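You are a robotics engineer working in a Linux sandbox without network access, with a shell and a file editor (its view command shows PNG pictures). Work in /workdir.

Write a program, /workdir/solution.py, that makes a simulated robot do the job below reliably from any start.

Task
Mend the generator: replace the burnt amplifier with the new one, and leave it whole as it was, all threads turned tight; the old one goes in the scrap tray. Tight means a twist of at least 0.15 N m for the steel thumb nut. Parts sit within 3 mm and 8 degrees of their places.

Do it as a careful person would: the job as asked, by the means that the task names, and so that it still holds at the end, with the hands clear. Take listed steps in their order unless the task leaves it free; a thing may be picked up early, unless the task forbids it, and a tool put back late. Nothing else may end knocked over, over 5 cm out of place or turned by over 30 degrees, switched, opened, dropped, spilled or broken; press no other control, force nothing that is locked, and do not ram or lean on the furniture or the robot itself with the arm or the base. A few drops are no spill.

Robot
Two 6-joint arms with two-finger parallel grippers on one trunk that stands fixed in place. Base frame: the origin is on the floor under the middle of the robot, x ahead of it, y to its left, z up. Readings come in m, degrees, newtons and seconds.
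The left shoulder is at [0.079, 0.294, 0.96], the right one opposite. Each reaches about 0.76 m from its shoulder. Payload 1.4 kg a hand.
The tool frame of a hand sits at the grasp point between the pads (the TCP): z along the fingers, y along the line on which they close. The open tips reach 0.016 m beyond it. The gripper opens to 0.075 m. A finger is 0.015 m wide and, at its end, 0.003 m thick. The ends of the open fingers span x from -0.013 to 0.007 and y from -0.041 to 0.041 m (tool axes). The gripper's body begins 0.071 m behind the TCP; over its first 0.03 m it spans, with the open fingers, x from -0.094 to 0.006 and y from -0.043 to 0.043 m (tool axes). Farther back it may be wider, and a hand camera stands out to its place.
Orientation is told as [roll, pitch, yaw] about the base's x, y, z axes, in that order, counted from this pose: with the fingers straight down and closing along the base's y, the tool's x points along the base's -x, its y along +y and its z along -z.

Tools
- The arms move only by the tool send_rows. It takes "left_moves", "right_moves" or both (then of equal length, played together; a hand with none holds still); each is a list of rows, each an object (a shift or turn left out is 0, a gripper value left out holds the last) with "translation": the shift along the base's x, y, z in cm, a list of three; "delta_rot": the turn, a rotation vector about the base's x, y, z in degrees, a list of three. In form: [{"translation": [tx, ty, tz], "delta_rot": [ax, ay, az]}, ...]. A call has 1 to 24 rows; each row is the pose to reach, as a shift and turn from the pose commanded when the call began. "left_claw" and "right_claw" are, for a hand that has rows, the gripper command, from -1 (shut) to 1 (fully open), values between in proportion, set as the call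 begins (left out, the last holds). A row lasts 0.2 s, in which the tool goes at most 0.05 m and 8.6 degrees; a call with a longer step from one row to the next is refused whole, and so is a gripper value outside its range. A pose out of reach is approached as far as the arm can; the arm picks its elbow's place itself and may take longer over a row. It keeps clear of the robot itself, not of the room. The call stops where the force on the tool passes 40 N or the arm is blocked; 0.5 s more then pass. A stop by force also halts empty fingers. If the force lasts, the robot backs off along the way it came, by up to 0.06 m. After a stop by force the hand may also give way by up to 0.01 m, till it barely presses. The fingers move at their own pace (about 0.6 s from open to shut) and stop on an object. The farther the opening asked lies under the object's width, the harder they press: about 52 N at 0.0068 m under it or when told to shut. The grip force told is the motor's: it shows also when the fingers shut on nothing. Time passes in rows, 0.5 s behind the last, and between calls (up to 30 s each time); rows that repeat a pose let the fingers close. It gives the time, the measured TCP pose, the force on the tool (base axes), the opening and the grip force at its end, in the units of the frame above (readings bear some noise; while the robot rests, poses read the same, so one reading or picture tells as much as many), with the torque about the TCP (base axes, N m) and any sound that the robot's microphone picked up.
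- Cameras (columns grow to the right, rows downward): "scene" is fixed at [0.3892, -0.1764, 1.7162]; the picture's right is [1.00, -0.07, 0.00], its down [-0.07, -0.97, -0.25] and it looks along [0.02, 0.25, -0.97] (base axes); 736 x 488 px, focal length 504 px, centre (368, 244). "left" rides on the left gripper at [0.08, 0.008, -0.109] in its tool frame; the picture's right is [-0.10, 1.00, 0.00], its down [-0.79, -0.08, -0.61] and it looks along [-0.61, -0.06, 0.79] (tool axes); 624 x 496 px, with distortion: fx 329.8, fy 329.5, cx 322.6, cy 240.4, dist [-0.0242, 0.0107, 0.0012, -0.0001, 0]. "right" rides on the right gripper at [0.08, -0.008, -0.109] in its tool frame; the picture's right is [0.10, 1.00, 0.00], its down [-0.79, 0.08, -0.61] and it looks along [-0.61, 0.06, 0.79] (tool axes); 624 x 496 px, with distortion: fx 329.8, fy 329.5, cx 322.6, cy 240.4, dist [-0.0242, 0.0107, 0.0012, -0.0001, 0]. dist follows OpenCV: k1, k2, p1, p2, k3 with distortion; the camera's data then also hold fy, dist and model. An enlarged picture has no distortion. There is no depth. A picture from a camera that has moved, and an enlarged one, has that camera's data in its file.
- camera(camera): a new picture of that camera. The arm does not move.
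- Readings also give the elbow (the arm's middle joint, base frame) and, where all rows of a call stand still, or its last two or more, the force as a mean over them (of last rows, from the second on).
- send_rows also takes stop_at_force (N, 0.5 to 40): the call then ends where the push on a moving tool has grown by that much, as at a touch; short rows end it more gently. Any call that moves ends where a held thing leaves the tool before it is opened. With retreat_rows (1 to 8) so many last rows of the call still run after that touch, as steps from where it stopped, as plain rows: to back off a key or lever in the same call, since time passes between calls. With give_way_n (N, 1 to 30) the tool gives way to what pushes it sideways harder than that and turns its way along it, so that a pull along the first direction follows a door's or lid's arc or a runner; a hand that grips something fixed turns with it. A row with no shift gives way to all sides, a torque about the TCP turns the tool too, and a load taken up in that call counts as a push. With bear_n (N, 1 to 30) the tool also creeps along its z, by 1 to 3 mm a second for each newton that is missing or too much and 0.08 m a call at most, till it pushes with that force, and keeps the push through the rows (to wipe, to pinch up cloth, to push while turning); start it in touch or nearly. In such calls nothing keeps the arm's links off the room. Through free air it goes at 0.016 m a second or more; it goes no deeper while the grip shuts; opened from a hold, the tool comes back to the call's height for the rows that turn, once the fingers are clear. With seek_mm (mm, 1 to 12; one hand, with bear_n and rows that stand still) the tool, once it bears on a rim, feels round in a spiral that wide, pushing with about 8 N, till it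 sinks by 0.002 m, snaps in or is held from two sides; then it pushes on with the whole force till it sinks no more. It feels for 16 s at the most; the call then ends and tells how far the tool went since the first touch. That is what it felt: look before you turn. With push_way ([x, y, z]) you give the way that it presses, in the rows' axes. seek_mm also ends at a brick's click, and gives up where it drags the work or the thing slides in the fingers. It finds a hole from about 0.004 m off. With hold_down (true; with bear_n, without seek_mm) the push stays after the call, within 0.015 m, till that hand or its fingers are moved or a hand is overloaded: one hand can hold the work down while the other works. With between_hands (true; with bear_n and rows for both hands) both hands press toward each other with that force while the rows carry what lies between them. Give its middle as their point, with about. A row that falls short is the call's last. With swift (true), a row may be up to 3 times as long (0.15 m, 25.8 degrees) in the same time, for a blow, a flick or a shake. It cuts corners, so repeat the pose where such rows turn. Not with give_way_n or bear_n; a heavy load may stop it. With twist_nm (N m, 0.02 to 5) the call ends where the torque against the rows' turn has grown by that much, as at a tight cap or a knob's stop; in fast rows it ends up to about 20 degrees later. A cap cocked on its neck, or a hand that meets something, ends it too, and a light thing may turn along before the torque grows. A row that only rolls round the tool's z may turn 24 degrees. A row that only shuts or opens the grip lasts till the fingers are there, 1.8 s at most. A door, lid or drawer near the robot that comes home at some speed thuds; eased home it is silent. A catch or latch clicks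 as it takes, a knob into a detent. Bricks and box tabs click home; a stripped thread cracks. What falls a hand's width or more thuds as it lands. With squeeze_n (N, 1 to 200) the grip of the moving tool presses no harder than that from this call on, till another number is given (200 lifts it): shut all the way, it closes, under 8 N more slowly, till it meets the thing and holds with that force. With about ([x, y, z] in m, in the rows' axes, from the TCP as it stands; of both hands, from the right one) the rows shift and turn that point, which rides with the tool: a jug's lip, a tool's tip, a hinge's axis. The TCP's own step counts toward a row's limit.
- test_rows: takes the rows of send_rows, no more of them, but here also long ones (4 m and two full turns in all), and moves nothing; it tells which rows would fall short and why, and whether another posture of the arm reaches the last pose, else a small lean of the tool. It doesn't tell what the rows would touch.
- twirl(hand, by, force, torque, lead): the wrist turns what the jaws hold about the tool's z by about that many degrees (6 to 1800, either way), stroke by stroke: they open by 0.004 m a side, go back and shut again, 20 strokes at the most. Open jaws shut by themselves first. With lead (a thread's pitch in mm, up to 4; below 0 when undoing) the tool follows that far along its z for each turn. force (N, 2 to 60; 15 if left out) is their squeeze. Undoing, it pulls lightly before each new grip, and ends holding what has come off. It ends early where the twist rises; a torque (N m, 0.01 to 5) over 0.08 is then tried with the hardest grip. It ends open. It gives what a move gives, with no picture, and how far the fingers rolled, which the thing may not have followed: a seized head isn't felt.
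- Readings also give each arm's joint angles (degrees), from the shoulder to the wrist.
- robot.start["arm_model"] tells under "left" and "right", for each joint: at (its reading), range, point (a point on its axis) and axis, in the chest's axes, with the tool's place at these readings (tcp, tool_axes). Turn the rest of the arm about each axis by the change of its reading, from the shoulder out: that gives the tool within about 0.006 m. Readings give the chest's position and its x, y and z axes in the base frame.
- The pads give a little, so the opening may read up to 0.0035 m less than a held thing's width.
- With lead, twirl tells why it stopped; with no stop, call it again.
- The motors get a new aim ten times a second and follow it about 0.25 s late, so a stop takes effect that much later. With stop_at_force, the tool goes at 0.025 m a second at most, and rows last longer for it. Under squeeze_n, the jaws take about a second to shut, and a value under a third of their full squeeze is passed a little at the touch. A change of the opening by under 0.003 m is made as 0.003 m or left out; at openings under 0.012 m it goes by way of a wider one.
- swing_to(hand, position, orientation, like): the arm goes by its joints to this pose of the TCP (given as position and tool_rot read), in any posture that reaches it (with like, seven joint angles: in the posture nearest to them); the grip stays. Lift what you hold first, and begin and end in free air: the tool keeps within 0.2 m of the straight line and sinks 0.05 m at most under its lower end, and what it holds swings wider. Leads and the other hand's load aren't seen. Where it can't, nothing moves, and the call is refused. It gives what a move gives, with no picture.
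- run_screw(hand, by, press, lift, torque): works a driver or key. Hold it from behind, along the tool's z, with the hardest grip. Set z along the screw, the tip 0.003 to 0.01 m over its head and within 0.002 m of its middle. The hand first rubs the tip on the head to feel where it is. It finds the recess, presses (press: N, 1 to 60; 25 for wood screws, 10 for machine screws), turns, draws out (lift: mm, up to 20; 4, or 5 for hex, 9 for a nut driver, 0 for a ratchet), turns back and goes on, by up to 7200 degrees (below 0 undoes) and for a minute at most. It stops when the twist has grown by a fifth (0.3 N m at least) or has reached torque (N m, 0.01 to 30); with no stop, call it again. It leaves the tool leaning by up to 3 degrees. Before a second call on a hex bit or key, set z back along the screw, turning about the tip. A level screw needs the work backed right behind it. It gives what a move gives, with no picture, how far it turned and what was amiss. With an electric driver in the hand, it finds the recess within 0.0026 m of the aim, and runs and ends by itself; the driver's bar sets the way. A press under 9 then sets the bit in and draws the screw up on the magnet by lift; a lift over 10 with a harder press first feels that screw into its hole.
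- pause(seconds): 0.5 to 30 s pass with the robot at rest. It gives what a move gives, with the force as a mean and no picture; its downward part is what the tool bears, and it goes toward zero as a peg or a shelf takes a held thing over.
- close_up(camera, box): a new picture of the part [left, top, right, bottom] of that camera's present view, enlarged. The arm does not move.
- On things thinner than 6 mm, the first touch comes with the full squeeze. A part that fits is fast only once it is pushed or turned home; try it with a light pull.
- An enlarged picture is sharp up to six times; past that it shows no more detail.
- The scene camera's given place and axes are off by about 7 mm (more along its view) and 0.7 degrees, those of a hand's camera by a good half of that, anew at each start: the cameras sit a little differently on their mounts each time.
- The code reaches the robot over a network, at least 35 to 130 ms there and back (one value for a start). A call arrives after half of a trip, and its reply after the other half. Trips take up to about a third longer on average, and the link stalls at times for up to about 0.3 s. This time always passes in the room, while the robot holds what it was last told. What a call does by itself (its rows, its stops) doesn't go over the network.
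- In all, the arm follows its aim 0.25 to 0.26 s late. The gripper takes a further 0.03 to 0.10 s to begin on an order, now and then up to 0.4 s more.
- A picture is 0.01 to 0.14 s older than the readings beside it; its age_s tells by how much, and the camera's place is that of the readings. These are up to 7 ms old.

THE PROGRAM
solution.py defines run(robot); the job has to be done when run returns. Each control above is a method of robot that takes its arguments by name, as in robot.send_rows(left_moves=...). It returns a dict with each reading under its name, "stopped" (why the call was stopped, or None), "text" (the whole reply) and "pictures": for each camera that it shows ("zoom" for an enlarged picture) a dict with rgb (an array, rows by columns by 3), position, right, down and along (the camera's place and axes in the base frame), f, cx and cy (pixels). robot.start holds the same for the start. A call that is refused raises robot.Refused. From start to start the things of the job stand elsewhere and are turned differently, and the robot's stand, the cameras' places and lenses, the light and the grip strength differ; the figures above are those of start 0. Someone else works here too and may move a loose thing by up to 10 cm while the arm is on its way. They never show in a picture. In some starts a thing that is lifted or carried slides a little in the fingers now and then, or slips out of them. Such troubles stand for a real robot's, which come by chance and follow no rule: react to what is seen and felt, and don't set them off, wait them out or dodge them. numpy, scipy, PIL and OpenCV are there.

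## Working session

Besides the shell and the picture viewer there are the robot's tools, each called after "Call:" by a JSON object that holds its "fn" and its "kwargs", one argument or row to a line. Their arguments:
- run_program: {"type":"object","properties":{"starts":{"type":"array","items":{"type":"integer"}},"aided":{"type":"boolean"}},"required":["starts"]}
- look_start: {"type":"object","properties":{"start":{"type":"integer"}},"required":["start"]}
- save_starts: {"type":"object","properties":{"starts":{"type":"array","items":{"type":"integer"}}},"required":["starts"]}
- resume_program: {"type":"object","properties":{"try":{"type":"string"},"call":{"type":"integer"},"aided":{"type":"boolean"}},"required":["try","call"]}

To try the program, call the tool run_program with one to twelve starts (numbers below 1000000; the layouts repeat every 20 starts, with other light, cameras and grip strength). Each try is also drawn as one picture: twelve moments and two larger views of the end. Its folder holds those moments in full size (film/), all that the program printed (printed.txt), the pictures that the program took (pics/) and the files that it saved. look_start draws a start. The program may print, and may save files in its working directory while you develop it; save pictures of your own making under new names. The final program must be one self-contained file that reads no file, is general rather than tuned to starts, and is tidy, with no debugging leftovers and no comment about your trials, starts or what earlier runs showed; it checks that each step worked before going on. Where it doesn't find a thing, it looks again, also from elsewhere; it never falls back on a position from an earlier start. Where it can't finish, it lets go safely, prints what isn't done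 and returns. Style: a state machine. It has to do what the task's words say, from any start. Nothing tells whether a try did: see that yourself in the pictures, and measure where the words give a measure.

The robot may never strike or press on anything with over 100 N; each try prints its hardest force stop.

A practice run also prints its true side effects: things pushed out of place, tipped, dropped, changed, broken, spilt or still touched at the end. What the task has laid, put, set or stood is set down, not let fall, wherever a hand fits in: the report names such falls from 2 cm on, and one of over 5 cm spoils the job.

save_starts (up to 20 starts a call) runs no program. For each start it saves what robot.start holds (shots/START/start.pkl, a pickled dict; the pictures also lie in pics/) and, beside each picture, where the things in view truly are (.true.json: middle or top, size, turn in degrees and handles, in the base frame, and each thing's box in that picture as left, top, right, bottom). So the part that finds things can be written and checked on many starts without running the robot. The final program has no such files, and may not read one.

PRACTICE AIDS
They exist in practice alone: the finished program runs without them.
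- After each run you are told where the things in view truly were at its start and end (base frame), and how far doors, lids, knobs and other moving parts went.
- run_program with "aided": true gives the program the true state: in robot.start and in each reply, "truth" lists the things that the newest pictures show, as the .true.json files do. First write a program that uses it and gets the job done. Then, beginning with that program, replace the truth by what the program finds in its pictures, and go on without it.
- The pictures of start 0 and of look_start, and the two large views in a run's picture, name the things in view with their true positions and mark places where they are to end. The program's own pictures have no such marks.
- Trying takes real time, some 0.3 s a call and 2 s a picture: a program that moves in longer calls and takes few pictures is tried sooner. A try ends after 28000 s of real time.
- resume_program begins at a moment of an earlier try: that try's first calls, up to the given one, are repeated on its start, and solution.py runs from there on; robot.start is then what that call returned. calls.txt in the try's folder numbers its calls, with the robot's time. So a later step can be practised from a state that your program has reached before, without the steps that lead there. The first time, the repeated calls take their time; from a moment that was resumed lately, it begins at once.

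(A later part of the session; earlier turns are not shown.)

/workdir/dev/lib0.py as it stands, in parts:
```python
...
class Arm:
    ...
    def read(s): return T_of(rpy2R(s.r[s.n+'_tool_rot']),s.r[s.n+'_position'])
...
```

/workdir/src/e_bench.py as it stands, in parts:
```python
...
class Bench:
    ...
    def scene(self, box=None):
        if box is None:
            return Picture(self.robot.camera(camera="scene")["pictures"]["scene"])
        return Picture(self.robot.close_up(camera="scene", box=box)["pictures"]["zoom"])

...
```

```bash
cd /workdir && cat dev/hook.py dev/env.py dev/x5.py dev/x3.py
```

```text
# ===================== development harness (not part of the solution) =====================
import pickle, os, sys, time
np.set_printoptions(precision=2,suppress=True,linewidth=220)
def log(*a):
    with open('log.txt','a') as f: print(*a,file=f)
class Proxy:
    def __init__(s,robot,n=0):
        s._r=robot; s.start=robot.start; s.Refused=robot.Refused; s.n=n; s.t=0; s.truth={}; s.last=None
    def __getattr__(s,k):
        if k.startswith('_'): raise AttributeError(k)
        f=getattr(s._r,k)
        def g(**kw):
            r=f(**kw); s.n+=1; s.t=r.get('time',s.t); s.last=r
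            if r.get('truth'):
                s.truth={}
                for t in r['truth']:
                    if 'centre' in t: s.truth.setdefault(t['name'],[]).append(t)
            if k=='send_rows':
                x=[l for l in r['text'].split('\n') if not l.startswith(('left','right','time','chest','stops so far')) and l.strip()]
                if x: log('   !!',s.n,' | '.join(x)[:200])
            return r
        return g
    def __reduce__(s): return (int,())
REC=[]
_send=Arm.send
def send(self,commands,opening=None,**o):
    try: _send(self,commands,opening,**o)
    finally: REC.append((self.robot.n,self.side,np.array(commands[-1]),self.read,self.joints,self.force,self.torque,self.opening,self.pose))
Arm.send=send
_learn=Arm.learn
def learn(self,seen):
    g=gap(seen,self.pose); _learn(self,seen)
    if VERBOSE or self.looks>3 and (length(g[:3])>3 or length(g[3:])>1): log(f'  look {self.side[0]} #{self.robot.n} surprise',g)
Arm.learn=learn
VERBOSE=True
def show(arm,tag,ref=None):
    T=arm.pose if ref is None else invert(ref)@arm.pose
    log(f"{tag:8s} #{arm.robot.n} t={arm.robot.t:.0f} p={T[:3,3]} r={Rotation.from_matrix(T[:3,:3]@FINGERS_DOWN).as_euler('zyx',degrees=True)[::-1]} F={arm.force} M={arm.torque} op={arm.opening:.1f}")
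def tru(robot,name,ref=np.eye(4)):
    return [(np.round(carry(invert(ref),[np.array(t['centre'])*1000-MAT_LEVEL*UP])[0]).astype(int).tolist(),round(t['yaw']-float(yaw_of(ref))),t['tilt']) for t in robot.truth.get(name,[])]
def keep(name,obj): pickle.dump(obj,open(name,'wb'))
import glob
for f in sorted(glob.glob('/workdir/src/[a-z]_*.py')): exec(compile(open(f).read(),f,'exec'))
exec(open('/workdir/dev/hook.py').read())
def pic_of(d):
    p=Picture.__new__(Picture); p.__dict__.update(d); return p
def drawfit(p,outline,pose,sc=1,text=''):
    im=np.clip((p.image[...,::-1]/255)**.7*255,0,255).astype(np.uint8).copy(); im[p.hidden>0]//=2
    im=cv2.resize(im,None,fx=sc,fy=sc)
    e=outline(carry(invert(pose),p.pose[None,:3,3])[0]); g=max(1,.25*p.focal[0]/length(p.pose[:3,3]-pose[:3,3]))
    m,a,f=trace_edges(p,pose,e,2*g); px=p.pixels(carry(pose,e[:,:3])); r=((px-m)*a).sum(1)
    for u,ok,rr in zip(px,f,r):
        if abs(u).max()<3000: cv2.circle(im,tuple(np.round(((u+.5)*sc-.5)*16).astype(int)),24,(0,255,0) if ok and abs(rr)<g else (0,0,255),-1,cv2.LINE_AA,4)
    cv2.putText(im,text,(4,16),0,.55,(0,255,255),1,cv2.LINE_AA)
    return im
def sheet(ims,cols,name='view/m.png',sc=1):
    h=max(i.shape[0] for i in ims);w=max(i.shape[1] for i in ims)
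    ims=[np.pad(i,((0,h-i.shape[0]),(0,w-i.shape[1]),(0,0))) for i in ims]; ims+=[ims[0]*0]*(-len(ims)%cols)
    cv2.imwrite(name,cv2.resize(np.vstack([np.hstack(ims[i:i+cols]) for i in range(0,len(ims),cols)]),None,fx=sc,fy=sc,interpolation=cv2.INTER_AREA))
def rectified(p,ref,z,half=30,s=8):
    g=(np.arange(int(2*half*s))+.5)/s-half
    P=np.stack(np.broadcast_arrays(g[None,:],-g[:,None],float(z)),-1)
    im=np.clip((p.colours(p.pixels(carry(ref,P)))[...,::-1]/255)**.6*255,0,255).astype(np.uint8).copy()
    for k in range(-int(half//5)*5,int(half)+1,5):
        q=int((k+half)*s); im[q-1:q,::6]=(0,255,255); im[::6,q-1:q]=(0,255,255)
    return im
def dev_take(B,L,t,rel,op):
    L.travel(raised(t.pose@rel,55),True,op); log('locate',t.name,B.locate(L,t,130),gap(invert(B.case.pose)@t.pose,np.eye(4)))
    L.travel(raised(t.pose@rel,22),True) if length(L.pose[:2,3]-(t.pose@rel)[:2,3])>20 else None; L.settle(raised(t.pose@rel,22),2); log('locate',t.name,B.locate(L,t,6),gap(invert(B.case.pose)@t.pose,np.eye(4)))
    L.settle(t.pose@rel); t.grip=invert(L.pose)@t.pose; L.grip(0); show(L,'took',B.case.pose); L.held=t
    L.go(raised(L.pose,30),15,True); g0=t.grip; log('regard',B.regard(L),gap(g0,invert(rel)),gap(t.grip,invert(rel)))
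def dev_align(B,L,t,h,off=(0,0,0)):
    goal=lambda:raised(B.seat_of(t)@frame(off),h)@invert(t.grip)
    for i in range(4):
        B.sight(L); e=goal()[:3,3]-L.pose[:3,3]
        if length(e[:2])<.4 and abs(e[2])<1.5: break
        L.ease(goal())
    log('  aligned',i,e)
def part(B,L,t,tag):
    log(f'{tag} #{L.robot.n}',gap(invert(B.seat_of(t))@L.pose@t.grip,np.eye(4)),'F',L.force,'op',L.opening)

def dev_seek(B,L,t,entry,offs,bear):
    for off in offs:
        dev_align(B,L,t,entry+4,off); t0=L.robot.t
        try: L.send([L.command]*2,bear_n=bear,seek_mm=6)
        except Trouble as e: log(e)
        part(B,L,t,f'seek {off} {L.robot.t-t0:.0f}s'); L.command=moved(L.read,L.sag); L.send([L.command]*2); B.sight(L); part(B,L,t,'  after')
        L.ease(raised(B.seat_of(t),entry+7)@invert(t.grip),4,-2); part(B,L,t,'  up')
        if (invert(B.seat_of(t))@L.pose@t.grip)[2,3]<entry: L.ease(raised(B.seat_of(t),entry+7)@invert(t.grip),4,-8); part(B,L,t,'  up')
        L.settle(raised(B.seat_of(t),entry+7)@invert(t.grip))
def dev_tap(B,L,t,entry,offs,stay=False):
    for k,off in enumerate(offs):
        S=L.chain(L.joints)[1][1]; dz=3; lead=turn(45*UP)@(S[:3]*dz/S[2])*(1,1,0)
        dev_align(B,L,t,entry+dz,np.add(off,lead)); part(B,L,t,f'tap {off}')
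        c=L.command
        for a in ((.5,1,1.5,1.5),(2,2.5,2.5)):
            L.send([moved(c,S*x) for x in a]); part(B,L,t,'   on')
        B.sight(L); part(B,L,t,'   seen')
        if stay and k==len(offs)-1: return
        L.send([moved(c,S*x) for x in (1,0,-1,-2,-2)]); L.settle(raised(B.seat_of(t),entry+7)@invert(t.grip),2,1)
def dev_over(B,L,t,entry):
    L.travel(raised(B.seat_of(t),entry+9)@invert(t.grip),True); B.sight(L); g=t.grip; log('regard',B.regard(L),gap(t.grip,g))
def run(robot):
    global VERBOSE; VERBOSE=False
    robot=Proxy(robot); now=robot.start; robot.start=pickle.load(open('/workdir/shots/15/start.pkl','rb'))
    L=Arm(robot,'left'); L.take_reading(now); L.command=L.read
    B=Bench(robot,[L]); B.chart=lambda p:None; B.case.pose=G=level((407,88.5,0),-45)
    for t in [B.cover,*B.knobs,*B.nuts]: t.fitted=False
    P=[]
    def shot(n,pose,size): L.picture(); P.append((n,L.picture(carry(pose,box_corners(size))),L.pose))
    try:
        T=G@hand_down((-210,30,30),yaw_of(L.pose)+45); L.travel(T); L.ease(raised(T,-20),4,0)
        L.grip(70); B.acquaint(L)
        K=G@hand_down((0,16,12.5+26),0)
        L.travel(raised(K,30),True,42); B.sight(L); L.settle(raised(K,18)); L.settle(K); L.grip(0)
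        L.ease(K,5,-12); show(L,'pull',G)
        T=G@hand_down((-30,-105,26),0); L.travel(raised(T,12),True); L.ease(T,3,2); L.grip(42)
        t=B.new; t.pose=level((543,113,0),109-180)
        rel=hand_down(t.kind.hold)@frame(axes=turn((0,-17,0))); 
        if L.room(t.pose@rel)<0: rel=hand_down(t.kind.hold)@frame(axes=turn((0,17,0)))
        log('room',L.room(t.pose@rel),L.room(raised(t.pose@rel,79)))
        dev_take(B,L,t,rel,42); shot('new held',L.pose@t.grip,(50,40,21))
        T=G@level((50,-105,0)); L.travel(raised(T,12)@invert(t.grip),True); L.ease(T@invert(t.grip),3,2); L.grip(42); L.held=None; t.pose=T
        dev_take(B,L,t,hand_down(t.kind.hold),42); shot('new held',L.pose@t.grip,(50,40,21))
        dev_over(B,L,t,6.4)
        dev_seek(B,L,t,6.4,[(1.5,0,0),(-1.5,1,0),(0,2,0)],5)
        dev_tap(B,L,t,6.4,[(.8,0,0),(-.8,0,0),(0,1,0),(0,0,0)],True)
        for f in (6,16,20):
            L.ease(B.seat_of(t)@invert(t.grip),4,f); part(B,L,t,f'push {f}')
        L.ease(B.seat_of(t)@invert(t.grip),8,0); L.grip(42); L.held=None; t.fitted=True
        t=B.cover; t.pose=G@level((-207,22,0)); dev_take(B,L,t,hand_down(t.kind.hold),68)
        dev_over(B,L,t,15); dev_tap(B,L,t,15,[(2,0,0),(0,1.2,0),(0,0,0)],True)
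        L.ease(B.seat_of(t)@invert(t.grip),2,3); part(B,L,t,'down'); L.grip(68); L.held=None; t.fitted=True
        L.go(raised(L.pose,40)); B.sight(L); log(tru(robot,'generator cover',G),tru(robot,'generator case',G))
        for i in (0,1):
            L.travel(G@hand_down(np.add(NUT_SEATS[i],(0,0,35)),0),True,40); B.sight(L); P.append(('stud',L.picture(carry(B.seat_of(B.nuts[i]),box_corners((20,20,14)))),L.pose))
        for t,c,offs in zip(B.knobs,((-116,-79,0),(-170,-79,0)),([(2,0,0),(0,1.3,0),(0,0,0)],[(0,0,0)])):
            t.pose=G@level(c); dev_take(B,L,t,hand_down(t.kind.hold,20),38); shot('knob held',L.pose@t.grip,(34,34,17))
            dev_over(B,L,t,11)
            if len(offs)==1: dev_seek(B,L,t,11,[(2,1.5,0)],4)
            dev_tap(B,L,t,11,offs,True)
            for f in (2,6,10,15):
                L.ease(B.seat_of(t)@invert(t.grip),4,f); part(B,L,t,f'push {f}')
            L.ease(B.seat_of(t)@invert(t.grip),8,0); L.grip(38); L.held=None; t.fitted=True
            L.go(raised(L.pose,25)); B.sight(L); P.append(('knob seated',L.picture(carry(B.seat_of(t),box_corners((30,30,17)))),L.pose)); log(tru(robot,'ribbed knob',G))
    except Trouble as e: log('TROUBLE',e)
    finally:
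        keep('pics.pkl',[(n,p.__dict__,T) for n,p,T in P]); keep('rec.pkl',REC); keep('arm.pkl',{k:v for k,v in L.__dict__.items() if k not in('robot','whole_view','held')})
def run(robot):
    global VERBOSE
    robot=Proxy(robot); L=Arm(robot,'left'); R=Arm(robot,'right'); B=Bench(robot,[L,R]); P=[]
    B.chart=lambda p:P.append(('chart',p,None))
    try:
        B.rest(L); B.rest(R); pic=B.scene(); P.append(('scene',pic,None))
        sc,g=B.search_generator(pic,level((400,50,0)),400,range(0,360,5))
        z=B.scene(pic.box_round(carry(g,box_corners((170,124,57))),10)); f=fit(z,B.generator_outline,g,8,[10,10,5,1,1,6])
        log('gen',sc,f.matched,f.seen,gap(f.pose,np.eye(4)),tru(robot,'generator case'))
        B.case.pose=G=level(f.pose[:3,3]*(1,1,0),yaw_of(f.pose))
        B.acquaint(R); B.rest(R); B.acquaint(L); VERBOSE=False
        rng=np.random.default_rng(0); K=G@hand_down((-40,0,95),0); L.travel(K,True); L.settle(K)
        base=Arm.FRICTION.copy()
        for name,fr,tail,rep in (('old',base,[-1.6,1.3,-.9,0],1),('big',[.3,.9,-.75,.55,.45,.5],[-1.6,1.3,-.9,0],1),('long',[.3,.9,-.75,.55,.45,.5],[-1.6,1.45,-1.3,1.15,-1,.85,-.7,.5,0],1),('slow',[.25,.7,-.5,.45,.4,.45],[-1.6,1.3,-1,.7,-.4,0],2)):
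            L.FRICTION=np.array(fr); D=[]
            for i in range(7):
                c=L.aim(frame(rng.normal(0,2,3))@K); am=np.repeat([1.6]+tail,rep); L.send(L.shaken([c]*len(am),am))
                S=L.chain(L.joints)[1]; g=gap(c,L.read); D.append(np.r_[np.linalg.solve(S.T,g),turn(45*UP)@g[:3]])
            log(name,np.std(D,0,ddof=1))
        L.FRICTION=base
        n=B.nuts[0]; K=B.seat_of(n)@hand_down((0,0,19),10)
        L.travel(raised(K,22),True,42); B.sight(L); P.append(('nut open',L.picture(carry(B.seat_of(n),box_corners((36,36,14)))),L.pose)); L.settle(raised(K,18)); L.settle(K)
        for sq in (8,15,30,200):
            L.send([L.command],0,squeeze_n=sq); T=K; o=[]
            if sq==8: B.sight(L); P.append(('nut held',L.picture(carry(B.seat_of(n),box_corners((36,36,14)))),L.pose))
            y0=yaw_of(L.read)
            for k in range(5):
                T=L.roll(T,-2,2); o.append((round(float(yaw_of(L.read)-y0),1),float(L.torque[2])))
            B.sight(L); log('sq',sq,robot.last.get('left_grip_force'),round(L.opening,1),o,'rel yaw',round(float(yaw_of(L.pose)-yaw_of(K)),1),tru(robot,'generator case'))
            L.grip(42); L.roll(T,10,8,calm=True); B.sight(L); L.settle(K)
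        K=G@hand_down((0,13,58),yaw_of(L.pose)+45); K=G@hand_down((0,13,58),90)
        L.travel(raised(K,20),True,68); B.sight(L); L.settle(K); L.grip(0)
        for f in (4,8,12,16,20):
            L.ease(K,4,-f); show(L,f'lift{f}',G)
            if L.pose[2,3]>58+12: break
        L.picture(); log(tru(robot,'generator case'),robot.truth.get('generator case',[{}])[0].get('tilt'))
        L.ease(K,3,0); L.grip(68); L.go(raised(K,40))
    finally:
        keep('pics.pkl',[(n,p.__dict__,T) for n,p,T in P]); keep('rec.pkl',REC); keep('G.pkl',B.case.pose)
```

```bash
cd /workdir && cat runs/016_start15/log.txt | head -80; python3 -c "
import json
for s in (0,):
    import glob
    for f in glob.glob(f'shots/{s}/pics/*scene.true.json')+glob.glob(f'shots/{s}/*.true.json'):
        print(f); print(open(f).read()[:3000])
"; ls shots/0 shots/0/pics; nproc
```

```text
   !! 18 heard: pop
pull     #18 t=566 p=[ 7.66 18.28 67.71] r=[ 0.63 -2.06  0.05] F=[ 2.4 -1.4 -0.1] M=[ 0.01 -0.02  0.01] op=23.0
room 33.20270105182679 22.719224185970333
locate new amplifier False [ 78.84 113.49   0.     0.     0.   -26.  ]
locate new amplifier True [ 82.19 111.52  -0.74   0.     0.   -26.18]
took     #30 t=592 p=[ 83.54 111.09  26.67] r=[ -8.03 -15.42 -27.2 ] F=[ 0.6 -0.5  0.4] M=[ 0.01  0.03 -0.01] op=23.0
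regard True [ 0.34 -0.09 -0.61 -0.25  0.34  0.28] [ 1.   -0.41  0.29  0.85 -0.14 -0.33]
locate new amplifier True [  47.   -104.85    1.12    0.      0.     -0.83]
locate new amplifier True [  46.98 -104.26    1.28    0.      0.     -0.65]
took     #46 t=622 p=[  46.25 -104.25   28.03] r=[ 0.12  0.1  -0.88] F=[-2.6  1.6 -0.7] M=[-0.02  0.   -0.03] op=23.0
regard True [-0.64 -0.24  0.25  0.22 -0.11 -0.22] [-0.36 -0.27 -0.21  0.39 -0.22 -0.12]
regard True [ 0.24  0.12 -0.05 -0.12  0.07 -0.26]
  aligned 3 [-0.15  0.39  0.61]
   !! 62 the left tool went since the first touch: [0.0007, -0.0005, -0.0004]
seek (1.5, 0, 0) 18s #62 [ 7.09 -0.61 -0.79  0.17 -0.36  0.1 ] F [-2.5  2.8  7.2] op 23.0
  after #64 [ 6.51  1.09  0.03  0.07 -0.5   0.25] F [-1.8  2.5  7.5] op 23.0
  up #65 [ 4.94 -0.97  1.23  0.18 -0.45  0.04] F [ 2.4 -1.7  2.6] op 23.0
  up #66 [ 4.35 -0.99 10.52  0.39 -0.66  0.24] F [ 0.3 -0.1 -0.6] op 23.0
  look l #70 surprise [-0.57 -2.98 -1.19 -0.03 -0.16 -0.27]
  aligned 3 [-4.37  4.17  5.15]
   !! 78 the left tool went since the first touch: [0.0003, 0.0005, -0.0001]
seek (-1.5, 1, 0) 19s #78 [ 5.77  2.25 -0.82 -0.68 -1.81  0.14] F [-1.5 -3.1  5.4] op 23.0
  after #80 [ 5.37  1.47  0.45 -0.69 -1.71  0.04] F [-1.  -2.6  6.3] op 23.0
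  up #81 [ 3.79  4.05  1.78  0.26 -0.93 -0.08] F [ 1.  -2.1  1.2] op 23.0
  up #82 [-16.42   9.37  13.12   1.17   3.2   -0.13] F [ 0.5 -0.6 -0.9] op 23.0
  look l #86 surprise [ 0.94  2.61 -1.54  0.18  0.28  0.2 ]
  aligned 3 [ 3.44 -3.55  6.16]
   !! 94 the left tool went since the first touch: [0.0073, -0.0064, -0.0069] | stopped in row 2 (left hand): it sank and bears again, or is held from two sides; the commanded pose is now the measured one
the left arm stopped: stopped in row 2 (left hand): it sank and bears again, or is held from two sides; the commanded pose is now the measured one
seek (0, 2, 0) 18s #94 [12.71  3.21 -0.43 -0.44 -0.77  0.08] F [-0.9 -0.4 -0.1] op 23.0
  after #96 [12.97  3.73  0.08 -0.22 -0.87  0.03] F [ 1.  -0.2  0. ] op 23.0
  up #97 [-0.24  0.16 12.94  0.1  -0.02  0.01] F [ 0.1 -0.6 -0.1] op 23.0
  aligned 3 [-0.77  0.44  0.37]
tap (0.8, 0, 0) #108 [ 2.34  0.92  9.66 -0.04  0.08 -0.05] F [ 1.  -1.6  0.4] op 23.0
   on #109 [ 1.73  0.25  6.88 -0.15  0.28 -0.16] F [-0.9  0.7  1.4] op 23.0
   on #110 [ 1.78 -0.17  6.19 -0.15  0.47 -0.16] F [-2.4  2.1  4.4] op 23.0
   seen #111 [ 1.76  0.24  6.93 -0.23  0.37 -0.14] F [-2.4  2.1  4.4] op 23.0
  aligned 3 [ 0.48 -0.06  1.79]
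tap (-0.8, 0, 0) #121 [-0.02  0.24  8.65  0.02 -0.02 -0.01] F [ 1.8 -0.9  0.2] op 23.0
   on #122 [-1.02  0.06  7.36 -0.08  0.27  0.09] F [-0.8  0.9  0.1] op 23.0
   on #123 [-0.95 -0.43  5.29 -0.09  0.58 -0.12] F [-2.3  1.5  2.8] op 23.0
   seen #124 [-0.02  0.05  6.06 -0.12  0.36 -0.03] F [-2.3  1.5  2.8] op 23.0
  aligned 3 [-0.91  0.34 -0.78]
tap (0, 1, 0) #134 [ 1.69  1.81  8.98  0.03 -0.03 -0.04] F [ 3.5 -1.5  0. ] op 23.0
   on #135 [ 0.38  1.47  7.8   0.02  0.17 -0.04] F [-1.1  0.6  0.9] op 23.0
   on #136 [-0.05  1.14  5.81 -0.09  0.47 -0.04] F [-3.   1.9  4.2] op 23.0
   seen #137 [ 0.54  1.64  6.88 -0.04  0.25 -0.05] F [-3.   1.9  4.2] op 23.0
  aligned 3 [ 0.11 -0.29  1.  ]
tap (0, 0, 0) #146 [ 0.98  0.39  8.4  -0.1  -0.11 -0.15] F [-0.9  0.4  0.7] op 23.0
   on #147 [ 0.09 -0.46  7.22 -0.09  0.38 -0.13] F [-1.1  0.8  1.7] op 23.0
   on #148 [ 0.12 -0.02  5.91 -0.19  0.48 -0.12] F [ 2.1 -1.5  3.1] op 23.0
   seen #149 [-0.03  0.11  6.36 -0.2   0.5  -0.14] F [ 2.1 -1.5  3.1] op 23.0
push 6 #150 [-0.23 -0.16  3.82 -0.16  0.11 -0.03] F [ 0.5 -0.7  7.1] op 23.0
   !! 151 heard: snap
push 16 #151 [-0.04 -1.12 -1.57 -0.26  0.4  -0.03] F [ 0.3 -0.5 14.8] op 23.0
push 20 #152 [-0.14 -1.59 -2.28 -0.36  0.6  -0.02] F [-2.   1.2 18.9] op 23.0
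locate cover True [-207.83   24.32   -0.79    0.      0.     -0.41]
locate cover False [-207.83   24.32   -0.79    0.      0.     -0.41]
took     #162 t=853 p=[-207.65   37.09   21.41] r=[ 0.05 -0.06 -0.41] F=[ 0.2 -0.3 -0.1] M=[-0.03  0.    0.02] op=0.0
regard False [-0.01  0.08  0.18  0.05  0.06  0.1 ] [-0.01  0.08  0.18  0.05  0.06  0.1 ]
TROUBLE the generator is not where it was
shots/0/pics/000_scene.true.json
{"time_s": 0.0, "things": [{"name": "generator cover", "centre": [0.407, 0.088, 0.79], "size": [0.15, 0.104, 0.017], "yaw": -45.0, "tilt": 0, "foot_top_z": [0.782, 0.799], "box": [324, 189, 419, 279]}, {"name": "amplifier", "centre": [0.575, 0.026, 0.756], "size": [0.04, 0.026, 0.021], "yaw": -145.0, "tilt": 0, "foot_top_z": [0.746, 0.767], "box": [449, 251, 473, 274]}, {"name": "steel thumb nut", "centre": [0.385, 0.149, 0.792], "size": [0.025, 0.025, 0.014], "yaw": -45.0, "tilt": 0, "foot_top_z": [0.785, 0.799], "box": [351, 194, 365, 208]}, {"name": "steel thumb nut", "centre": [0.467, 0.067, 0.792], "size": [0.025, 0.025, 0.014], "yaw": -45.0, "tilt": 0, "foot_top_z": [0.785, 0.799], "box": [398, 233, 412, 247]}, {"name": "ribbed knob", "centre": [0.366, 0.09, 0.794], "size": [0.022, 0.022, 0.016], "yaw": -45.0, "tilt": 0, "foot_top_z": [0.786, 0.802], "box": [344, 226, 355, 237]}, {"name": "ribbed knob", "centre": [0.408, 0.047, 0.794], "size": [0.022, 0.022, 0.016], "yaw": -45.0, "tilt": 0, "foot_top_z": [0.786, 0.802], "box": [368, 246, 379, 260]}, {"name": "scrap tray", "top": [0.557, -0.109, 0.75], "size": [0.088, 0.078], "yaw": -154.0}, {"name": "generator case", "centre": [0.407, 0.088, 0.771], "size": [0.15, 0.104, 0.051], "yaw": -45.0, "tilt": 0, "foot_top_z": [0.746, 0.797], "box": [357, 200, 419, 282]}, {"name": "repair work board", "centre": [0.421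, 0.103, 0.747], "size": [0.68, 0.32, 0.014], "yaw": -45.0, "tilt": 0, "foot_top_z": [0.74, 0.754], "box": [240, 78, 565, 413]}, {"name": "generator leaflet", "centre": [0.643, 0.302, 0.873], "size": [0.42, 0.193, 0.265], "yaw": -52.0, "tilt": 0, "foot_top_z": [0.74, 1.005], "box": [392, 0, 638, 234]}, {"name": "scrap tray", "centre": [0.557, -0.109, 0.758], "size": [0.096, 0.086, 0.024], "yaw": 26.0, "tilt": 0, "foot_top_z": [0.746, 0.77], "box": [426, 302, 495, 367]}, {"name": "folded club t-shirt", "centre": [0.232, 0.567, 0.771], "size": [0.215, 0.244, 0.021], "yaw": -44.0, "tilt": 0, "foot_top_z": [0.761, 0.781], "box": [210, 27, 310, 83]}]}
shots/0:
pics
start.pkl

shots/0/pics:
000_left.json
000_left.png
000_left.true.json
000_right.json
000_right.png
000_right.true.json
000_scene.json
000_scene.png
000_scene.true.json
2
```

View /workdir/start0/pics/000_scene.png

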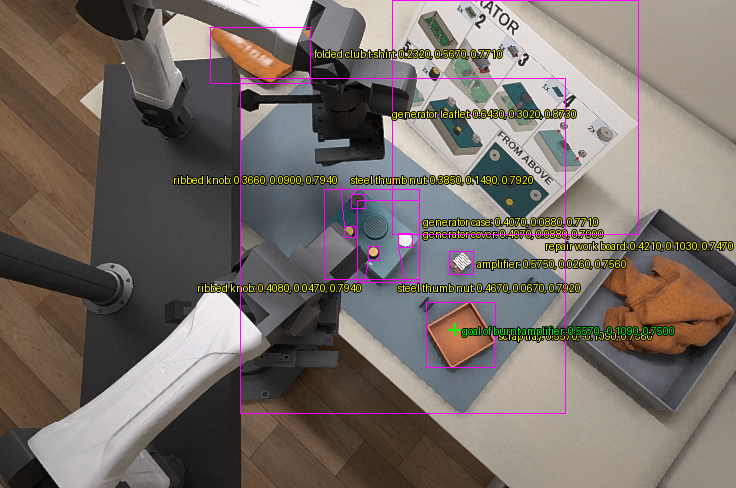

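```bash
cd /workdir && cat dev/x1.py; echo ------; cat dev/x2.py; echo -----; cat runs/011_start15/log.txt | cut -c1-170 | head -90
```

```text
def run(robot):
    robot=Proxy(robot); now=robot.start; robot.start=pickle.load(open('/workdir/shots/15/start.pkl','rb'))
    L=Arm(robot,'left'); L.take_reading(now); L.command=L.read
    B=Bench(robot,[L]); B.chart=lambda p:None; B.case.pose=G=level((407,88.5,0),-45)
    for t in [B.cover,*B.knobs,*B.nuts]: t.fitted=False
    P=[]
    try:
        L.mount_error=np.eye(4)
        L.picture(); P.append(('cover',L.picture(carry(L.pose,box_corners((70,70,25)))),L.pose)); L.mount_error=None
        T=G@hand_down((-210,30,40),yaw_of(L.pose)+45); L.travel(T)
        for z in (24,20,16,12): L.ease(raised(T,z-40),4,False); show(L,'lay',G)
        L.grip(70); B.acquaint(L)
        K=G@hand_down((0,16,12.5+25),0)
        L.travel(raised(K,30),True,42); B.sight(L); L.settle(raised(K,18)); B.sight(L); L.settle(K); B.sight(L); show(L,'at',G)
        L.grip(0); show(L,'grip',G)
        P.append(('burnt seated',L.picture(),L.pose)); P.append(('burnt seated z',L.picture(carry(G@frame(AMPLIFIER_SEAT),box_corners((40,26,21)))),L.pose))
        for h in range(6,80,6):
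            L.go(raised(K,h),3); show(L,f'pull{h}',G)
            if L.pose[2,3]>K[2,3]+10: break
        L.go(raised(K,55),calm=True); L.picture(); log(tru(robot,'burnt amplifier',G),tru(robot,'generator case',G))
        P.append(('burnt held',L.picture(carry(L.pose,box_corners((40,40,25)))),L.pose))
        T=G@hand_down((-120,-10,25),0); L.travel(raised(T,12),True); L.ease(raised(T,-3),3,False); show(L,'laid',G); L.grip(42)
        L.go(raised(T,30)); L.picture(); P.append(('burnt mat',L.picture(carry(T,box_corners((40,40,25)))),L.pose))
        for yaw in (0,80):
            L.travel(G@hand_down((0,16,60),yaw),True); B.sight(L); P.append(('sockets',L.picture(carry(G@frame((0,16,5)),box_corners((50,40,15)))),L.pose))
        L.travel(G@hand_down((-40,-70,80),20),True); B.sight(L)
        for nm,c in (('knob',(-116,-79,0)),('knob',(-170,-79,0))):
            L.travel(G@hand_down((c[0],c[1],42),20),True); L.picture(); P.append((nm,L.picture(carry(G@frame(c),box_corners((30,30,18)))),L.pose))
    finally:
        keep('pics.pkl',[(n,p.__dict__,T) for n,p,T in P]); keep('rec.pkl',REC); keep('arm.pkl',{k:v for k,v in L.__dict__.items() if k not in('robot','whole_view')})
------
def dev_take(B,L,t,rel,op):
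    L.travel(raised(t.pose@rel,55),True,op); log('locate',t.name,B.locate(L,t,30),gap(invert(B.case.pose)@t.pose,np.eye(4)))
    L.settle(raised(t.pose@rel,22),2); log('locate',t.name,B.locate(L,t,6),gap(invert(B.case.pose)@t.pose,np.eye(4)))
    L.settle(t.pose@rel); t.grip=invert(L.pose)@t.pose; L.grip(0); show(L,'took',B.case.pose); L.held=t
    L.go(raised(L.pose,30),15,True); g0=t.grip; log('regard',B.regard(L),gap(g0,invert(rel)),gap(t.grip,invert(rel)))
def dev_align(B,L,t,h,off=(0,0,0)):
    goal=lambda:raised(B.seat_of(t)@frame(off),h)@invert(t.grip)
    for i in range(4):
        B.sight(L); e=goal()[:3,3]-L.pose[:3,3]
        if length(e[:2])<.4 and abs(e[2])<1.5: break
        L.ease(goal())
    log('  aligned',i,e)
def part(B,L,t,tag):
    log(f'{tag} #{L.robot.n}',gap(invert(B.seat_of(t))@L.pose@t.grip,np.eye(4)),'F',L.force,'op',L.opening)
def dev_try(B,L,t,entry,offs,P):
    L.travel(raised(B.seat_of(t),entry+8)@invert(t.grip),True); B.sight(L); B.regard(L)
    for off in offs:
        dev_align(B,L,t,entry+3,off); T=B.seat_of(t)@frame(off)
        L.ease(raised(T,entry-1)@invert(t.grip),2,0); L.ease(raised(T,entry-3)@invert(t.grip),2,3); B.sight(L); part(B,L,t,f'off {off}')
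        if off is not offs[-1]: L.ease(raised(T,entry+5)@invert(t.grip),4,-1)
def run(robot):
    global VERBOSE; VERBOSE=False
    robot=Proxy(robot); now=robot.start; robot.start=pickle.load(open('/workdir/shots/15/start.pkl','rb'))
    L=Arm(robot,'left'); L.take_reading(now); L.command=L.read
    B=Bench(robot,[L]); B.chart=lambda p:None; B.case.pose=G=level((407,88.5,0),-45)
    for t in [B.cover,*B.knobs,*B.nuts]: t.fitted=False
    P=[]
    def shot(n,pose,size): L.picture(); P.append((n,L.picture(carry(pose,box_corners(size))),L.pose))
    try:
        T=G@hand_down((-210,30,30),yaw_of(L.pose)+45); L.travel(T); L.ease(raised(T,-20),4,0)
        L.grip(70); B.acquaint(L)
        K=G@hand_down((0,16,12.5+26),0)
        L.travel(raised(K,30),True,42); B.sight(L); L.settle(raised(K,18)); L.settle(K); L.grip(0)
        L.ease(K,5,-12); show(L,'pull',G)
        T=G@hand_down((-30,-105,26),0); L.travel(raised(T,12),True); L.ease(T,3,2); L.grip(42)
        t=B.new; t.pose=level((543,113,0),109-180)
        rel=hand_down(t.kind.hold)@frame(axes=turn((0,-17,0))); 
        if L.room(t.pose@rel)<0: rel=hand_down(t.kind.hold)@frame(axes=turn((0,17,0)))
        log('room',L.room(t.pose@rel),L.room(raised(t.pose@rel,79)))
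        dev_take(B,L,t,rel,42); shot('new held',L.pose@t.grip,(50,40,21))
        T=G@level((50,-105,0)); L.travel(raised(T,12)@invert(t.grip),True); L.ease(T@invert(t.grip),3,2); L.grip(42); L.held=None; t.pose=T
        dev_take(B,L,t,hand_down(t.kind.hold),42); shot('new held',L.pose@t.grip,(50,40,21))
        dev_try(B,L,t,7,[(2,0,0),(-1.2,0,0),(0,2.2,0),(0,-1.3,0),(.6,0,0),(0,0,0)],P)
        for f in (5,8,11,14,18):
            L.ease(B.seat_of(t)@invert(t.grip),4,f); part(B,L,t,f'push {f}')
        L.ease(B.seat_of(t)@invert(t.grip),8,0); L.grip(42); L.held=None; t.fitted=True
        for yaw in (0,70,-70):
            L.travel(G@hand_down((0,16,62),yaw),True); B.sight(L); P.append(('new seated',L.picture(carry(B.seat_of(t),box_corners((44,30,21)))),L.pose))
        log(tru(robot,'amplifier',G),tru(robot,'generator case',G))
        t=B.cover; t.pose=G@level((-207,22,0)); dev_take(B,L,t,hand_down(t.kind.hold),68)
        dev_try(B,L,t,15,[(2.5,0,0),(0,1.7,0),(-1.2,0,0),(0,0,0)],P)
        L.ease(B.seat_of(t)@invert(t.grip),2,3); part(B,L,t,'down'); L.grip(68); L.held=None; t.fitted=True
        L.go(raised(L.pose,40)); B.sight(L); log(tru(robot,'generator cover',G),tru(robot,'generator case',G))
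        for i in (0,1):
            L.travel(G@hand_down(np.add(NUT_SEATS[i],(0,0,35)),0),True,40); B.sight(L); P.append(('stud',L.picture(carry(B.seat_of(B.nuts[i]),box_corners((20,20,14)))),L.pose))
        for t,c,offs in zip(B.knobs,((-116,-79,0),(-170,-79,0)),([(2.5,0,0),(0,1.7,0),(-1.2,0,0),(0,0,0)],[(0,0,0)])):
            t.pose=G@level(c); dev_take(B,L,t,hand_down(t.kind.hold,20),38); shot('knob held',L.pose@t.grip,(34,34,17))
            dev_try(B,L,t,11,offs,P)
            for f in (2,5,8,11,14,18):
                L.ease(B.seat_of(t)@invert(t.grip),4,f); part(B,L,t,f'push {f}')
            L.ease(B.seat_of(t)@invert(t.grip),8,0); L.grip(38); L.held=None; t.fitted=True
            L.go(raised(L.pose,25)); B.sight(L); P.append(('knob seated',L.picture(carry(B.seat_of(t),box_corners((30,30,17)))),L.pose)); log(tru(robot,'ribbed knob',G))
    finally:
        keep('pics.pkl',[(n,p.__dict__,T) for n,p,T in P]); keep('rec.pkl',REC); keep('arm.pkl',{k:v for k,v in L.__dict__.items() if k not in('robot','whole_view','held')})
-----
look  185 surprise [1.86 2.7  0.16] [ 1.76  0.58 -2.16] at [ 21.09   3.55 153.96] [ 2.05 -0.14 -1.47]
look  234 surprise [-0.91 -2.21 -0.43] [-0.2   0.21 -0.41] at [ -2.82  -3.49 115.  ] [ 0.46  1.28 49.01]
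look  234 surprise [-0.59  0.46 -0.03] [0.3  0.12 0.4 ] at [ -1.81   2.95 115.66] [ -0.24   1.15 -48.9 ]
look  187 surprise [ 0.74 -0.09  0.53] [-0.07 -0.21 -0.35] at [-29.48 -29.28  81.63] [-0.18 -0.05 19.57]
  settle 1 [0.76 0.28 0.33] bias [0.7  0.12 0.39]
  settle 2 [ 2.3  -0.23  0.58] bias [ 1.13 -0.87  0.94]
pull     t=28 p=[-32.08 -28.75 101.52] r=[-0.36  0.92 19.87] F=[-0.2, -0.5, -1.7] M=[0.01, -0.04, -0.02] op=0.0205 g=53.0  heard: pop
lay      t=35 p=[-117.79  -79.6    17.97] r=[ 0.01 -0.32 19.87] F=[1.1, -0.8, 0.8] M=[0.04, 0.03, -0.02] op=0.0205 g=52.3 
look  145 surprise [ 0.27  0.86 -0.82] [0.01 0.05 0.13] at [ 29.62 -27.19  79.04] [ 0.12  0.61 20.2 ]
  settle 1 [ 0.39 -0.23  2.58] bias [ 1.44 -1.44  2.56]
  settle 2 [-1.04  1.08 -0.92] bias [0.46 0.47 1.65]
pull     t=55 p=[ 26.3  -28.03 100.43] r=[-0.2   1.41 20.  ] F=[-1.1, -0.1, -1.3] M=[-0.03, -0.06, -0.02] op=0.0205 g=53.2  heard: pop
lay      t=63 p=[-170.18  -78.77   18.22] r=[-0.06 -0.04 19.9 ] F=[0.4, -0.5, 1.0] M=[0.02, 0.02, -0.03] op=0.0205 g=53.0 
look  184 surprise [ 0.01 -2.07  1.44] [-0.02 -0.16 -0.12] at [-58.15  27.55  82.65] [  0.18  -0.07 -79.81]
  settle 1 [-0.55 -0.83 -0.36] bias [0.03 0.12 1.09]
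  settle 0 [ 0.28 -0.11 -0.01] bias [ 0.1  -0.02  1.09]
shut     t=82 p=[-57.79  28.03  58.11] r=[  0.18  -0.13 -80.02] F=[0.8, -0.2, -0.3] M=[-0.13, -0.08, -0.03] op=0.0238 g=26.2 
crack    t=83 p=[-58.23  27.66  58.22] r=[  0.25  -0.38 -77.91] F=[-0.9, 0.5, 0.5] M=[0.19, 0.14, -0.08] op=0.0238 g=26.2 
crack    t=84 p=[-58.31  26.92  57.79] r=[  0.21  -0.17 -74.82] F=[-3.8, 3.0, -0.8] M=[-0.14, -0.13, -0.08] op=0.0238 g=26.0 
crack    t=84 p=[-58.57  27.51  57.98] r=[  0.24  -0.24 -71.91] F=[-1.7, 2.0, -0.3] M=[-0.05, -0.07, -0.06] op=0.0238 g=25.7 
crack    t=85 p=[-58.47  27.75  57.99] r=[  0.33  -0.41 -68.81] F=[-0.7, 1.0, -0.1] M=[0.01, 0.14, -0.03] op=0.0238 g=25.8 
turn     t=89 p=[-58.37  27.16  58.25] r=[-0.33  0.65 99.27] F=[5.0, -1.7, -0.1] M=[-0.05, 0.07, -0.06] op=0.0238 g=26.2 
[([np.float64(-59.0), np.float64(28.0), np.float64(46.0)], 133.0, 0), ([np.float64(57.0), np.float64(28.0), np.float64(46.0)], -45.0, 0)] [([np.float64(0.0), np.float64(0
pull     t=90 p=[-59.36  26.06  58.56] r=[-0.48  0.91 99.57] F=[2.9, -1.4, -5.0] M=[-0.12, -0.01, 0.01] op=0.0238 g=25.8 
back     t=96 p=[-58.21  27.61  57.89] r=[  0.01   0.14 -80.03] F=[1.9, -0.4, -0.5] M=[-0.01, 0.03, -0.05] op=0.0418 g=0.1 
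shut     t=98 p=[-57.8   28.17  57.98] r=[  0.03   0.05 -80.02] F=[-0.6, 0.0, -1.2] M=[-0.08, -0.14, -0.01] op=0.0238 g=26.2 
turn     t=101 p=[-58.3   26.52  57.63] r=[-0.38  0.43 99.18] F=[-0.3, -0.3, 2.3] M=[-0.01, -0.11, -0.06] op=0.0238 g=26.0 
[([np.float64(-59.0), np.float64(28.0), np.float64(47.0)], -48.0, 0), ([np.float64(57.0), np.float64(28.0), np.float64(46.0)], -45.0, 0)] [([np.float64(-1.0), np.float64(
pull     t=103 p=[-59.69  25.83  58.46] r=[-0.54  0.7  99.27] F=[2.5, -2.6, -7.6] M=[-0.15, -0.06, -0.06] op=0.0238 g=26.2 
back     t=109 p=[-58.36  27.91  57.89] r=[  0.09   0.26 -79.83] F=[-1.0, 1.1, 0.2] M=[-0.04, 0.0, -0.05] op=0.0418 g=0.1 
shut     t=111 p=[-57.9   28.14  57.88] r=[  0.12   0.17 -79.82] F=[0.4, 0.7, -0.1] M=[-0.1, -0.11, -0.01] op=0.0238 g=25.6 
turn     t=114 p=[-58.28  25.81  57.94] r=[-0.58  0.39 99.18] F=[5.1, -0.7, -0.3] M=[0.04, 0.16, -0.05] op=0.0238 g=25.9 
[([np.float64(-59.0), np.float64(28.0), np.float64(47.0)], 130.0, 0), ([np.float64(57.0), np.float64(28.0), np.float64(46.0)], -45.0, 0)] [([np.float64(-1.0), np.float64(
pull     t=116 p=[-59.35  25.35  58.64] r=[-0.63  0.68 99.37] F=[2.3, -1.8, -6.1] M=[-0.09, 0.03, -0.05] op=0.0238 g=25.3 
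back     t=122 p=[-59.29  28.95  57.9 ] r=[  0.07   0.36 -79.83] F=[-0.1, 0.0, -0.7] M=[0.01, 0.02, 0.0] op=0.0418 g=0.1 
shut     t=123 p=[-58.08  28.44  57.69] r=[  0.11   0.17 -79.93] F=[-1.6, 1.6, -0.3] M=[-0.07, -0.12, -0.03] op=0.0238 g=25.9 
turn     t=127 p=[-58.34  25.62  57.37] r=[-0.32  0.64 99.07] F=[0.4, -0.6, 0.7] M=[-0.13, -0.11, -0.02] op=0.0238 g=26.4 
[([np.float64(-59.0), np.float64(28.0), np.float64(48.0)], -51.0, 0), ([np.float64(57.0), np.float64(28.0), np.float64(46.0)], -45.0, 0)] [([np.float64(-1.0), np.float64(
pull     t=128 p=[-59.71  25.13  58.37] r=[-0.46  0.82 99.07] F=[1.6, -1.4, -5.1] M=[-0.08, -0.02, -0.08] op=0.0238 g=26.5 
back     t=134 p=[-59.06  28.74  57.71] r=[  0.17   0.38 -79.83] F=[4.1, -2.2, -1.1] M=[0.03, 0.01, -0.06] op=0.0418 g=0.0 
shut     t=136 p=[-58.21  29.01  57.31] r=[  0.21   0.19 -79.83] F=[1.8, 0.1, -0.3] M=[-0.08, -0.08, -0.04] op=0.0238 g=26.1 
turn     t=140 p=[-58.16  24.74  57.34] r=[-0.53  0.71 98.97] F=[5.2, -0.8, -0.2] M=[-0.08, 0.08, -0.09] op=0.0238 g=26.7 
[([np.float64(-59.0), np.float64(28.0), np.float64(48.0)], 129.0, 0), ([np.float64(57.0), np.float64(28.0), np.float64(46.0)], -45.0, 0)] [([np.float64(-1.0), np.float64(
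pull     t=141 p=[-59.19  24.34  57.86] r=[-0.69  0.97 99.16] F=[1.3, -1.4, -4.3] M=[-0.15, -0.11, -0.03] op=0.0238 g=26.4 
back     t=147 p=[-57.56  27.98  56.91] r=[  0.19   0.28 -80.03] F=[-2.1, 1.4, -0.5] M=[0.01, 0.01, -0.06] op=0.0418 g=0.0 
shut     t=149 p=[-57.86  28.55  56.91] r=[  0.19   0.28 -79.93] F=[1.6, -0.9, -0.4] M=[0.03, 0.09, 0.0] op=0.0238 g=25.7 
turn     t=153 p=[-58.43  25.99  56.86] r=[-0.34  0.74 99.17] F=[-0.5, -0.3, -0.8] M=[-0.09, 0.01, -0.07] op=0.0238 g=26.2 
[([np.float64(-59.0), np.float64(28.0), np.float64(48.0)], -52.0, 0), ([np.float64(57.0), np.float64(28.0), np.float64(46.0)], -45.0, 0)] [([np.float64(-1.0), np.float64(
pull     t=154 p=[-59.35  25.33  57.77] r=[-0.5   1.01 99.37] F=[1.3, -0.5, -5.5] M=[-0.13, -0.09, -0.06] op=0.0238 g=26.0 
back     t=160 p=[-58.07  27.19  57.29] r=[  0.09   0.26 -79.93] F=[-1.5, 1.0, -1.1] M=[-0.02, -0.03, -0.03] op=0.0418 g=0.1 
shut     t=162 p=[-57.8   27.77  57.59] r=[  0.12   0.16 -79.92] F=[1.7, -1.6, 0.3] M=[-0.03, 0.05, -0.01] op=0.0238 g=25.6 
turn     t=165 p=[-58.5   26.46  57.46] r=[-0.4   0.52 99.37] F=[2.3, 0.4, 0.1] M=[-0.04, -0.06, -0.06] op=0.0238 g=26.3 
[([np.float64(-59.0), np.float64(28.0), np.float64(49.0)], 127.0, 0), ([np.float64(57.0), np.float64(28.0), np.float64(46.0)], -45.0, 0)] [([np.float64(-1.0), np.float64(
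pull     t=167 p=[-59.58  25.42  58.15] r=[-0.46  0.81 99.57] F=[2.1, -1.6, -5.4] M=[-0.1, -0.08, -0.05] op=0.0238 g=26.0 
back     t=173 p=[-58.51  27.91  57.07] r=[ -0.12   0.32 -79.93] F=[3.4, -2.7, -0.8] M=[0.03, 0.04, 0.01] op=0.0418 g=0.1 
shut     t=174 p=[-57.73  28.13  56.78] r=[ -0.08   0.12 -79.82] F=[0.8, -0.8, 0.9] M=[-0.05, 0.05, 0.01] op=0.0238 g=26.2 
turn     t=178 p=[-58.09  26.05  57.26] r=[-0.24  0.75 99.47] F=[4.8, -1.2, 0.7] M=[0.01, 0.17, -0.08] op=0.0238 g=25.6 
[([np.float64(-59.0), np.float64(28.0), np.float64(49.0)], -53.0, 0), ([np.float64(57.0), np.float64(28.0), np.float64(46.0)], -45.0, 0)] [([np.float64(-1.0), np.float64(
pull     t=179 p=[-59.51  25.49  57.78] r=[-0.4   1.03 99.46] F=[2.8, -2.2, -5.5] M=[-0.06, 0.04, -0.09] op=0.0238 g=25.7 
back     t=185 p=[-57.33  28.26  57.88] r=[  0.02   0.14 -79.72] F=[0.0, -0.2, -0.7] M=[-0.02, 0.0, 0.03] op=0.0418 g=0.1 
shut     t=187 p=[-57.59  28.21  57.88] r=[  0.09   0.26 -79.83] F=[0.9, 0.2, 0.7] M=[0.01, -0.01, -0.06] op=0.0238 g=26.8 
turn     t=190 p=[-58.42  26.12  57.76] r=[-0.2   0.56 99.37] F=[-0.8, 0.0, 0.4] M=[-0.02, -0.08, -0.08] op=0.0238 g=26.0 
[([np.float64(-59.0), np.float64(28.0), np.float64(50.0)], 126.0, 0), ([np.float64(57.0), np.float64(28.0), np.float64(46.0)], -45.0, 0)] [([np.float64(-1.0), np.float64(
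pull     t=192 p=[-59.34  25.61  58.47] r=[-0.36  0.83 99.57] F=[1.0, -2.2, -5.3] M=[-0.13, -0.09, -0.03] op=0.0238 g=26.3 
back     t=198 p=[-58.37  28.47  58.06] r=[ -0.15   0.42 -80.03] F=[0.7, -0.9, -0.2] M=[0.02, 0.04, 0.02] op=0.0418 g=0.0 
shut     t=200 p=[-58.09  28.48  57.96] r=[ -0.13   0.32 -80.03] F=[1.6, -0.9, 1.0] M=[0.12, 0.19, -0.04] op=0.0238 g=26.2 
turn     t=203 p=[-58.28  25.84  58.06] r=[-0.42  0.64 98.77] F=[1.6, 0.5, 1.1] M=[-0.2, -0.23, -0.08] op=0.0238 g=31.5 
[([np.float64(-59.0), np.float64(28.0), np.float64(50.0)], -55.0, 0), ([np.float64(57.0), np.float64(28.0), np.float64(46.0)], -45.0, 0)] [([np.float64(-1.0), np.float64(
pull     t=205 p=[-59.3   25.56  58.95] r=[-0.58  0.9  99.17] F=[2.3, -1.6, -5.0] M=[-0.21, -0.07, -0.05] op=0.0238 g=31.7 
back     t=211 p=[-57.52  27.65  58.08] r=[  0.     0.24 -79.82] F=[1.3, 0.3, -0.6] M=[0.03, 0.0, -0.03] op=0.0418 g=0.0 
shut     t=212 p=[-57.65  28.03  58.17] r=[ -0.1    0.22 -79.83] F=[2.4, -2.2, 0.1] M=[0.0, 0.03, -0.03] op=0.0238 g=26.2 
turn     t=216 p=[-58.05  25.9   58.07] r=[-0.2   0.56 99.17] F=[4.8, -0.7, -0.7] M=[-0.09, 0.17, -0.09] op=0.0238 g=26.3 
[([np.float64(-59.0), np.float64(28.0), np.float64(50.0)], 125.0, 0), ([np.float64(57.0), np.float64(28.0), np.float64(46.0)], -45.0, 0)] [([np.float64(-1.0), np.float64(
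pull     t=217 p=[-59.83  26.11  58.87] r=[-0.36  0.83 99.57] F=[2.4, -2.7, -6.1] M=[-0.07, 0.09, -0.05] op=0.0238 g=25.9 
back     t=224 p=[-59.99  27.82  58.29] r=[ -0.01   0.24 -79.83] F=[0.8, -0.1, -0.1] M=[-0.01, -0.03, 0.04] op=0.0418 g=0.1 
shut     t=225 p=[-57.78  28.03  58.41] r=[  0.1   -0.25 -79.91] F=[1.5, 0.4, -0.6] M=[-0.06, 0.01, -0.01] op=0.0238 g=26.4 
turn     t=229 p=[-58.45  25.97  58.04] r=[-0.42  0.63 99.17] F=[3.1, -1.8, -0.1] M=[-0.04, -0.1, -0.09] op=0.0238 g=26.5 
[([np.float64(-59.0), np.float64(28.0), np.float64(51.0)], -56.0, 0), ([np.float64(57.0), np.float64(28.0), np.float64(46.0)], -45.0, 0)] [([np.float64(-1.0), np.float64(
pull     t=230 p=[-59.42  25.52  59.16] r=[-0.58  0.89 99.47] F=[4.2, -1.6, -7.5] M=[-0.08, -0.03, -0.05] op=0.0238 g=26.4 
back     t=236 p=[-58.2   28.16  56.9 ] r=[  0.07   0.36 -79.93] F=[-1.7, 1.3, 0.3] M=[-0.04, -0.01, -0.01] op=0.0418 g=0.0 
shut     t=238 p=[-57.87  28.53  57.09] r=[  0.09   0.26 -79.93] F=[1.6, -0.8, 0.4] M=[0.03, 0.02, 0.01] op=0.0238 g=26.0 
turn     t=241 p=[-58.53  27.77  56.98] r=[ 0.22  0.48 98.08] F=[2.9, 0.0, 0.3] M=[-0.08, -0.04, -0.3] op=0.0238 g=26.0 
[([np.float64(-59.0), np.float64(28.0), np.float64(51.0)], 82.0, 0), ([np.float64(57.0), np.float64(28.0), np.float64(46.0)], -45.0, 0)] [([np.float64(-1.0), np.float64(0
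pull     t=243 p=[-60.43  26.5   64.99] r=[ 0.03  0.92 99.27] F=[-0.1, 0.1, -1.2] M=[0.04, -0.03, -0.05] op=0.0238 g=31.7 
back     t=249 p=[-58.03  27.84  58.57] r=[  0.02   0.14 -79.82] F=[-1.2, 1.6, 0.0] M=[-0.08, -0.02, -0.04] op=0.0418 g=0.2 
shut     t=254 p=[-52.71  29.16  58.92] r=[  0.29  -1.12 -79.98] F=[0.2, 1.3, -1.6] M=[-0.05, 0.05, -0.02] op=0.0184 g=26.2 
turn     t=258 p=[-62.53  24.73  60.13] r=[-0.3   1.57 98.85] F=[3.9, -0.4, 1.6] M=[-0.08, 0.02, -0.05] op=0.014 g=30.2 
[([np.float64(-65.0), np.float64(34.0), np.float64(53.0)], -126.0, 87), ([np.float64(57.0), np.float64(28.0), np.float64(46.0)], -45.0, 0)] [([np.float64(-1.0), np.float6
pull     t=259 p=[-63.75  24.88  60.83] r=[-0.45  1.74 99.35] F=[1.1, -0.2, -6.1] M=[-0.1, 0.02, 0.0] op=0.014 g=29.9 
back     t=266 p=[-58.29  28.23  57.97] r=[  0.04   0.46 -80.03] F=[-1.9, 1.5, -0.4] M=[-0.01, 0.0, -0.05] op=0.0421 g=0.1 
```

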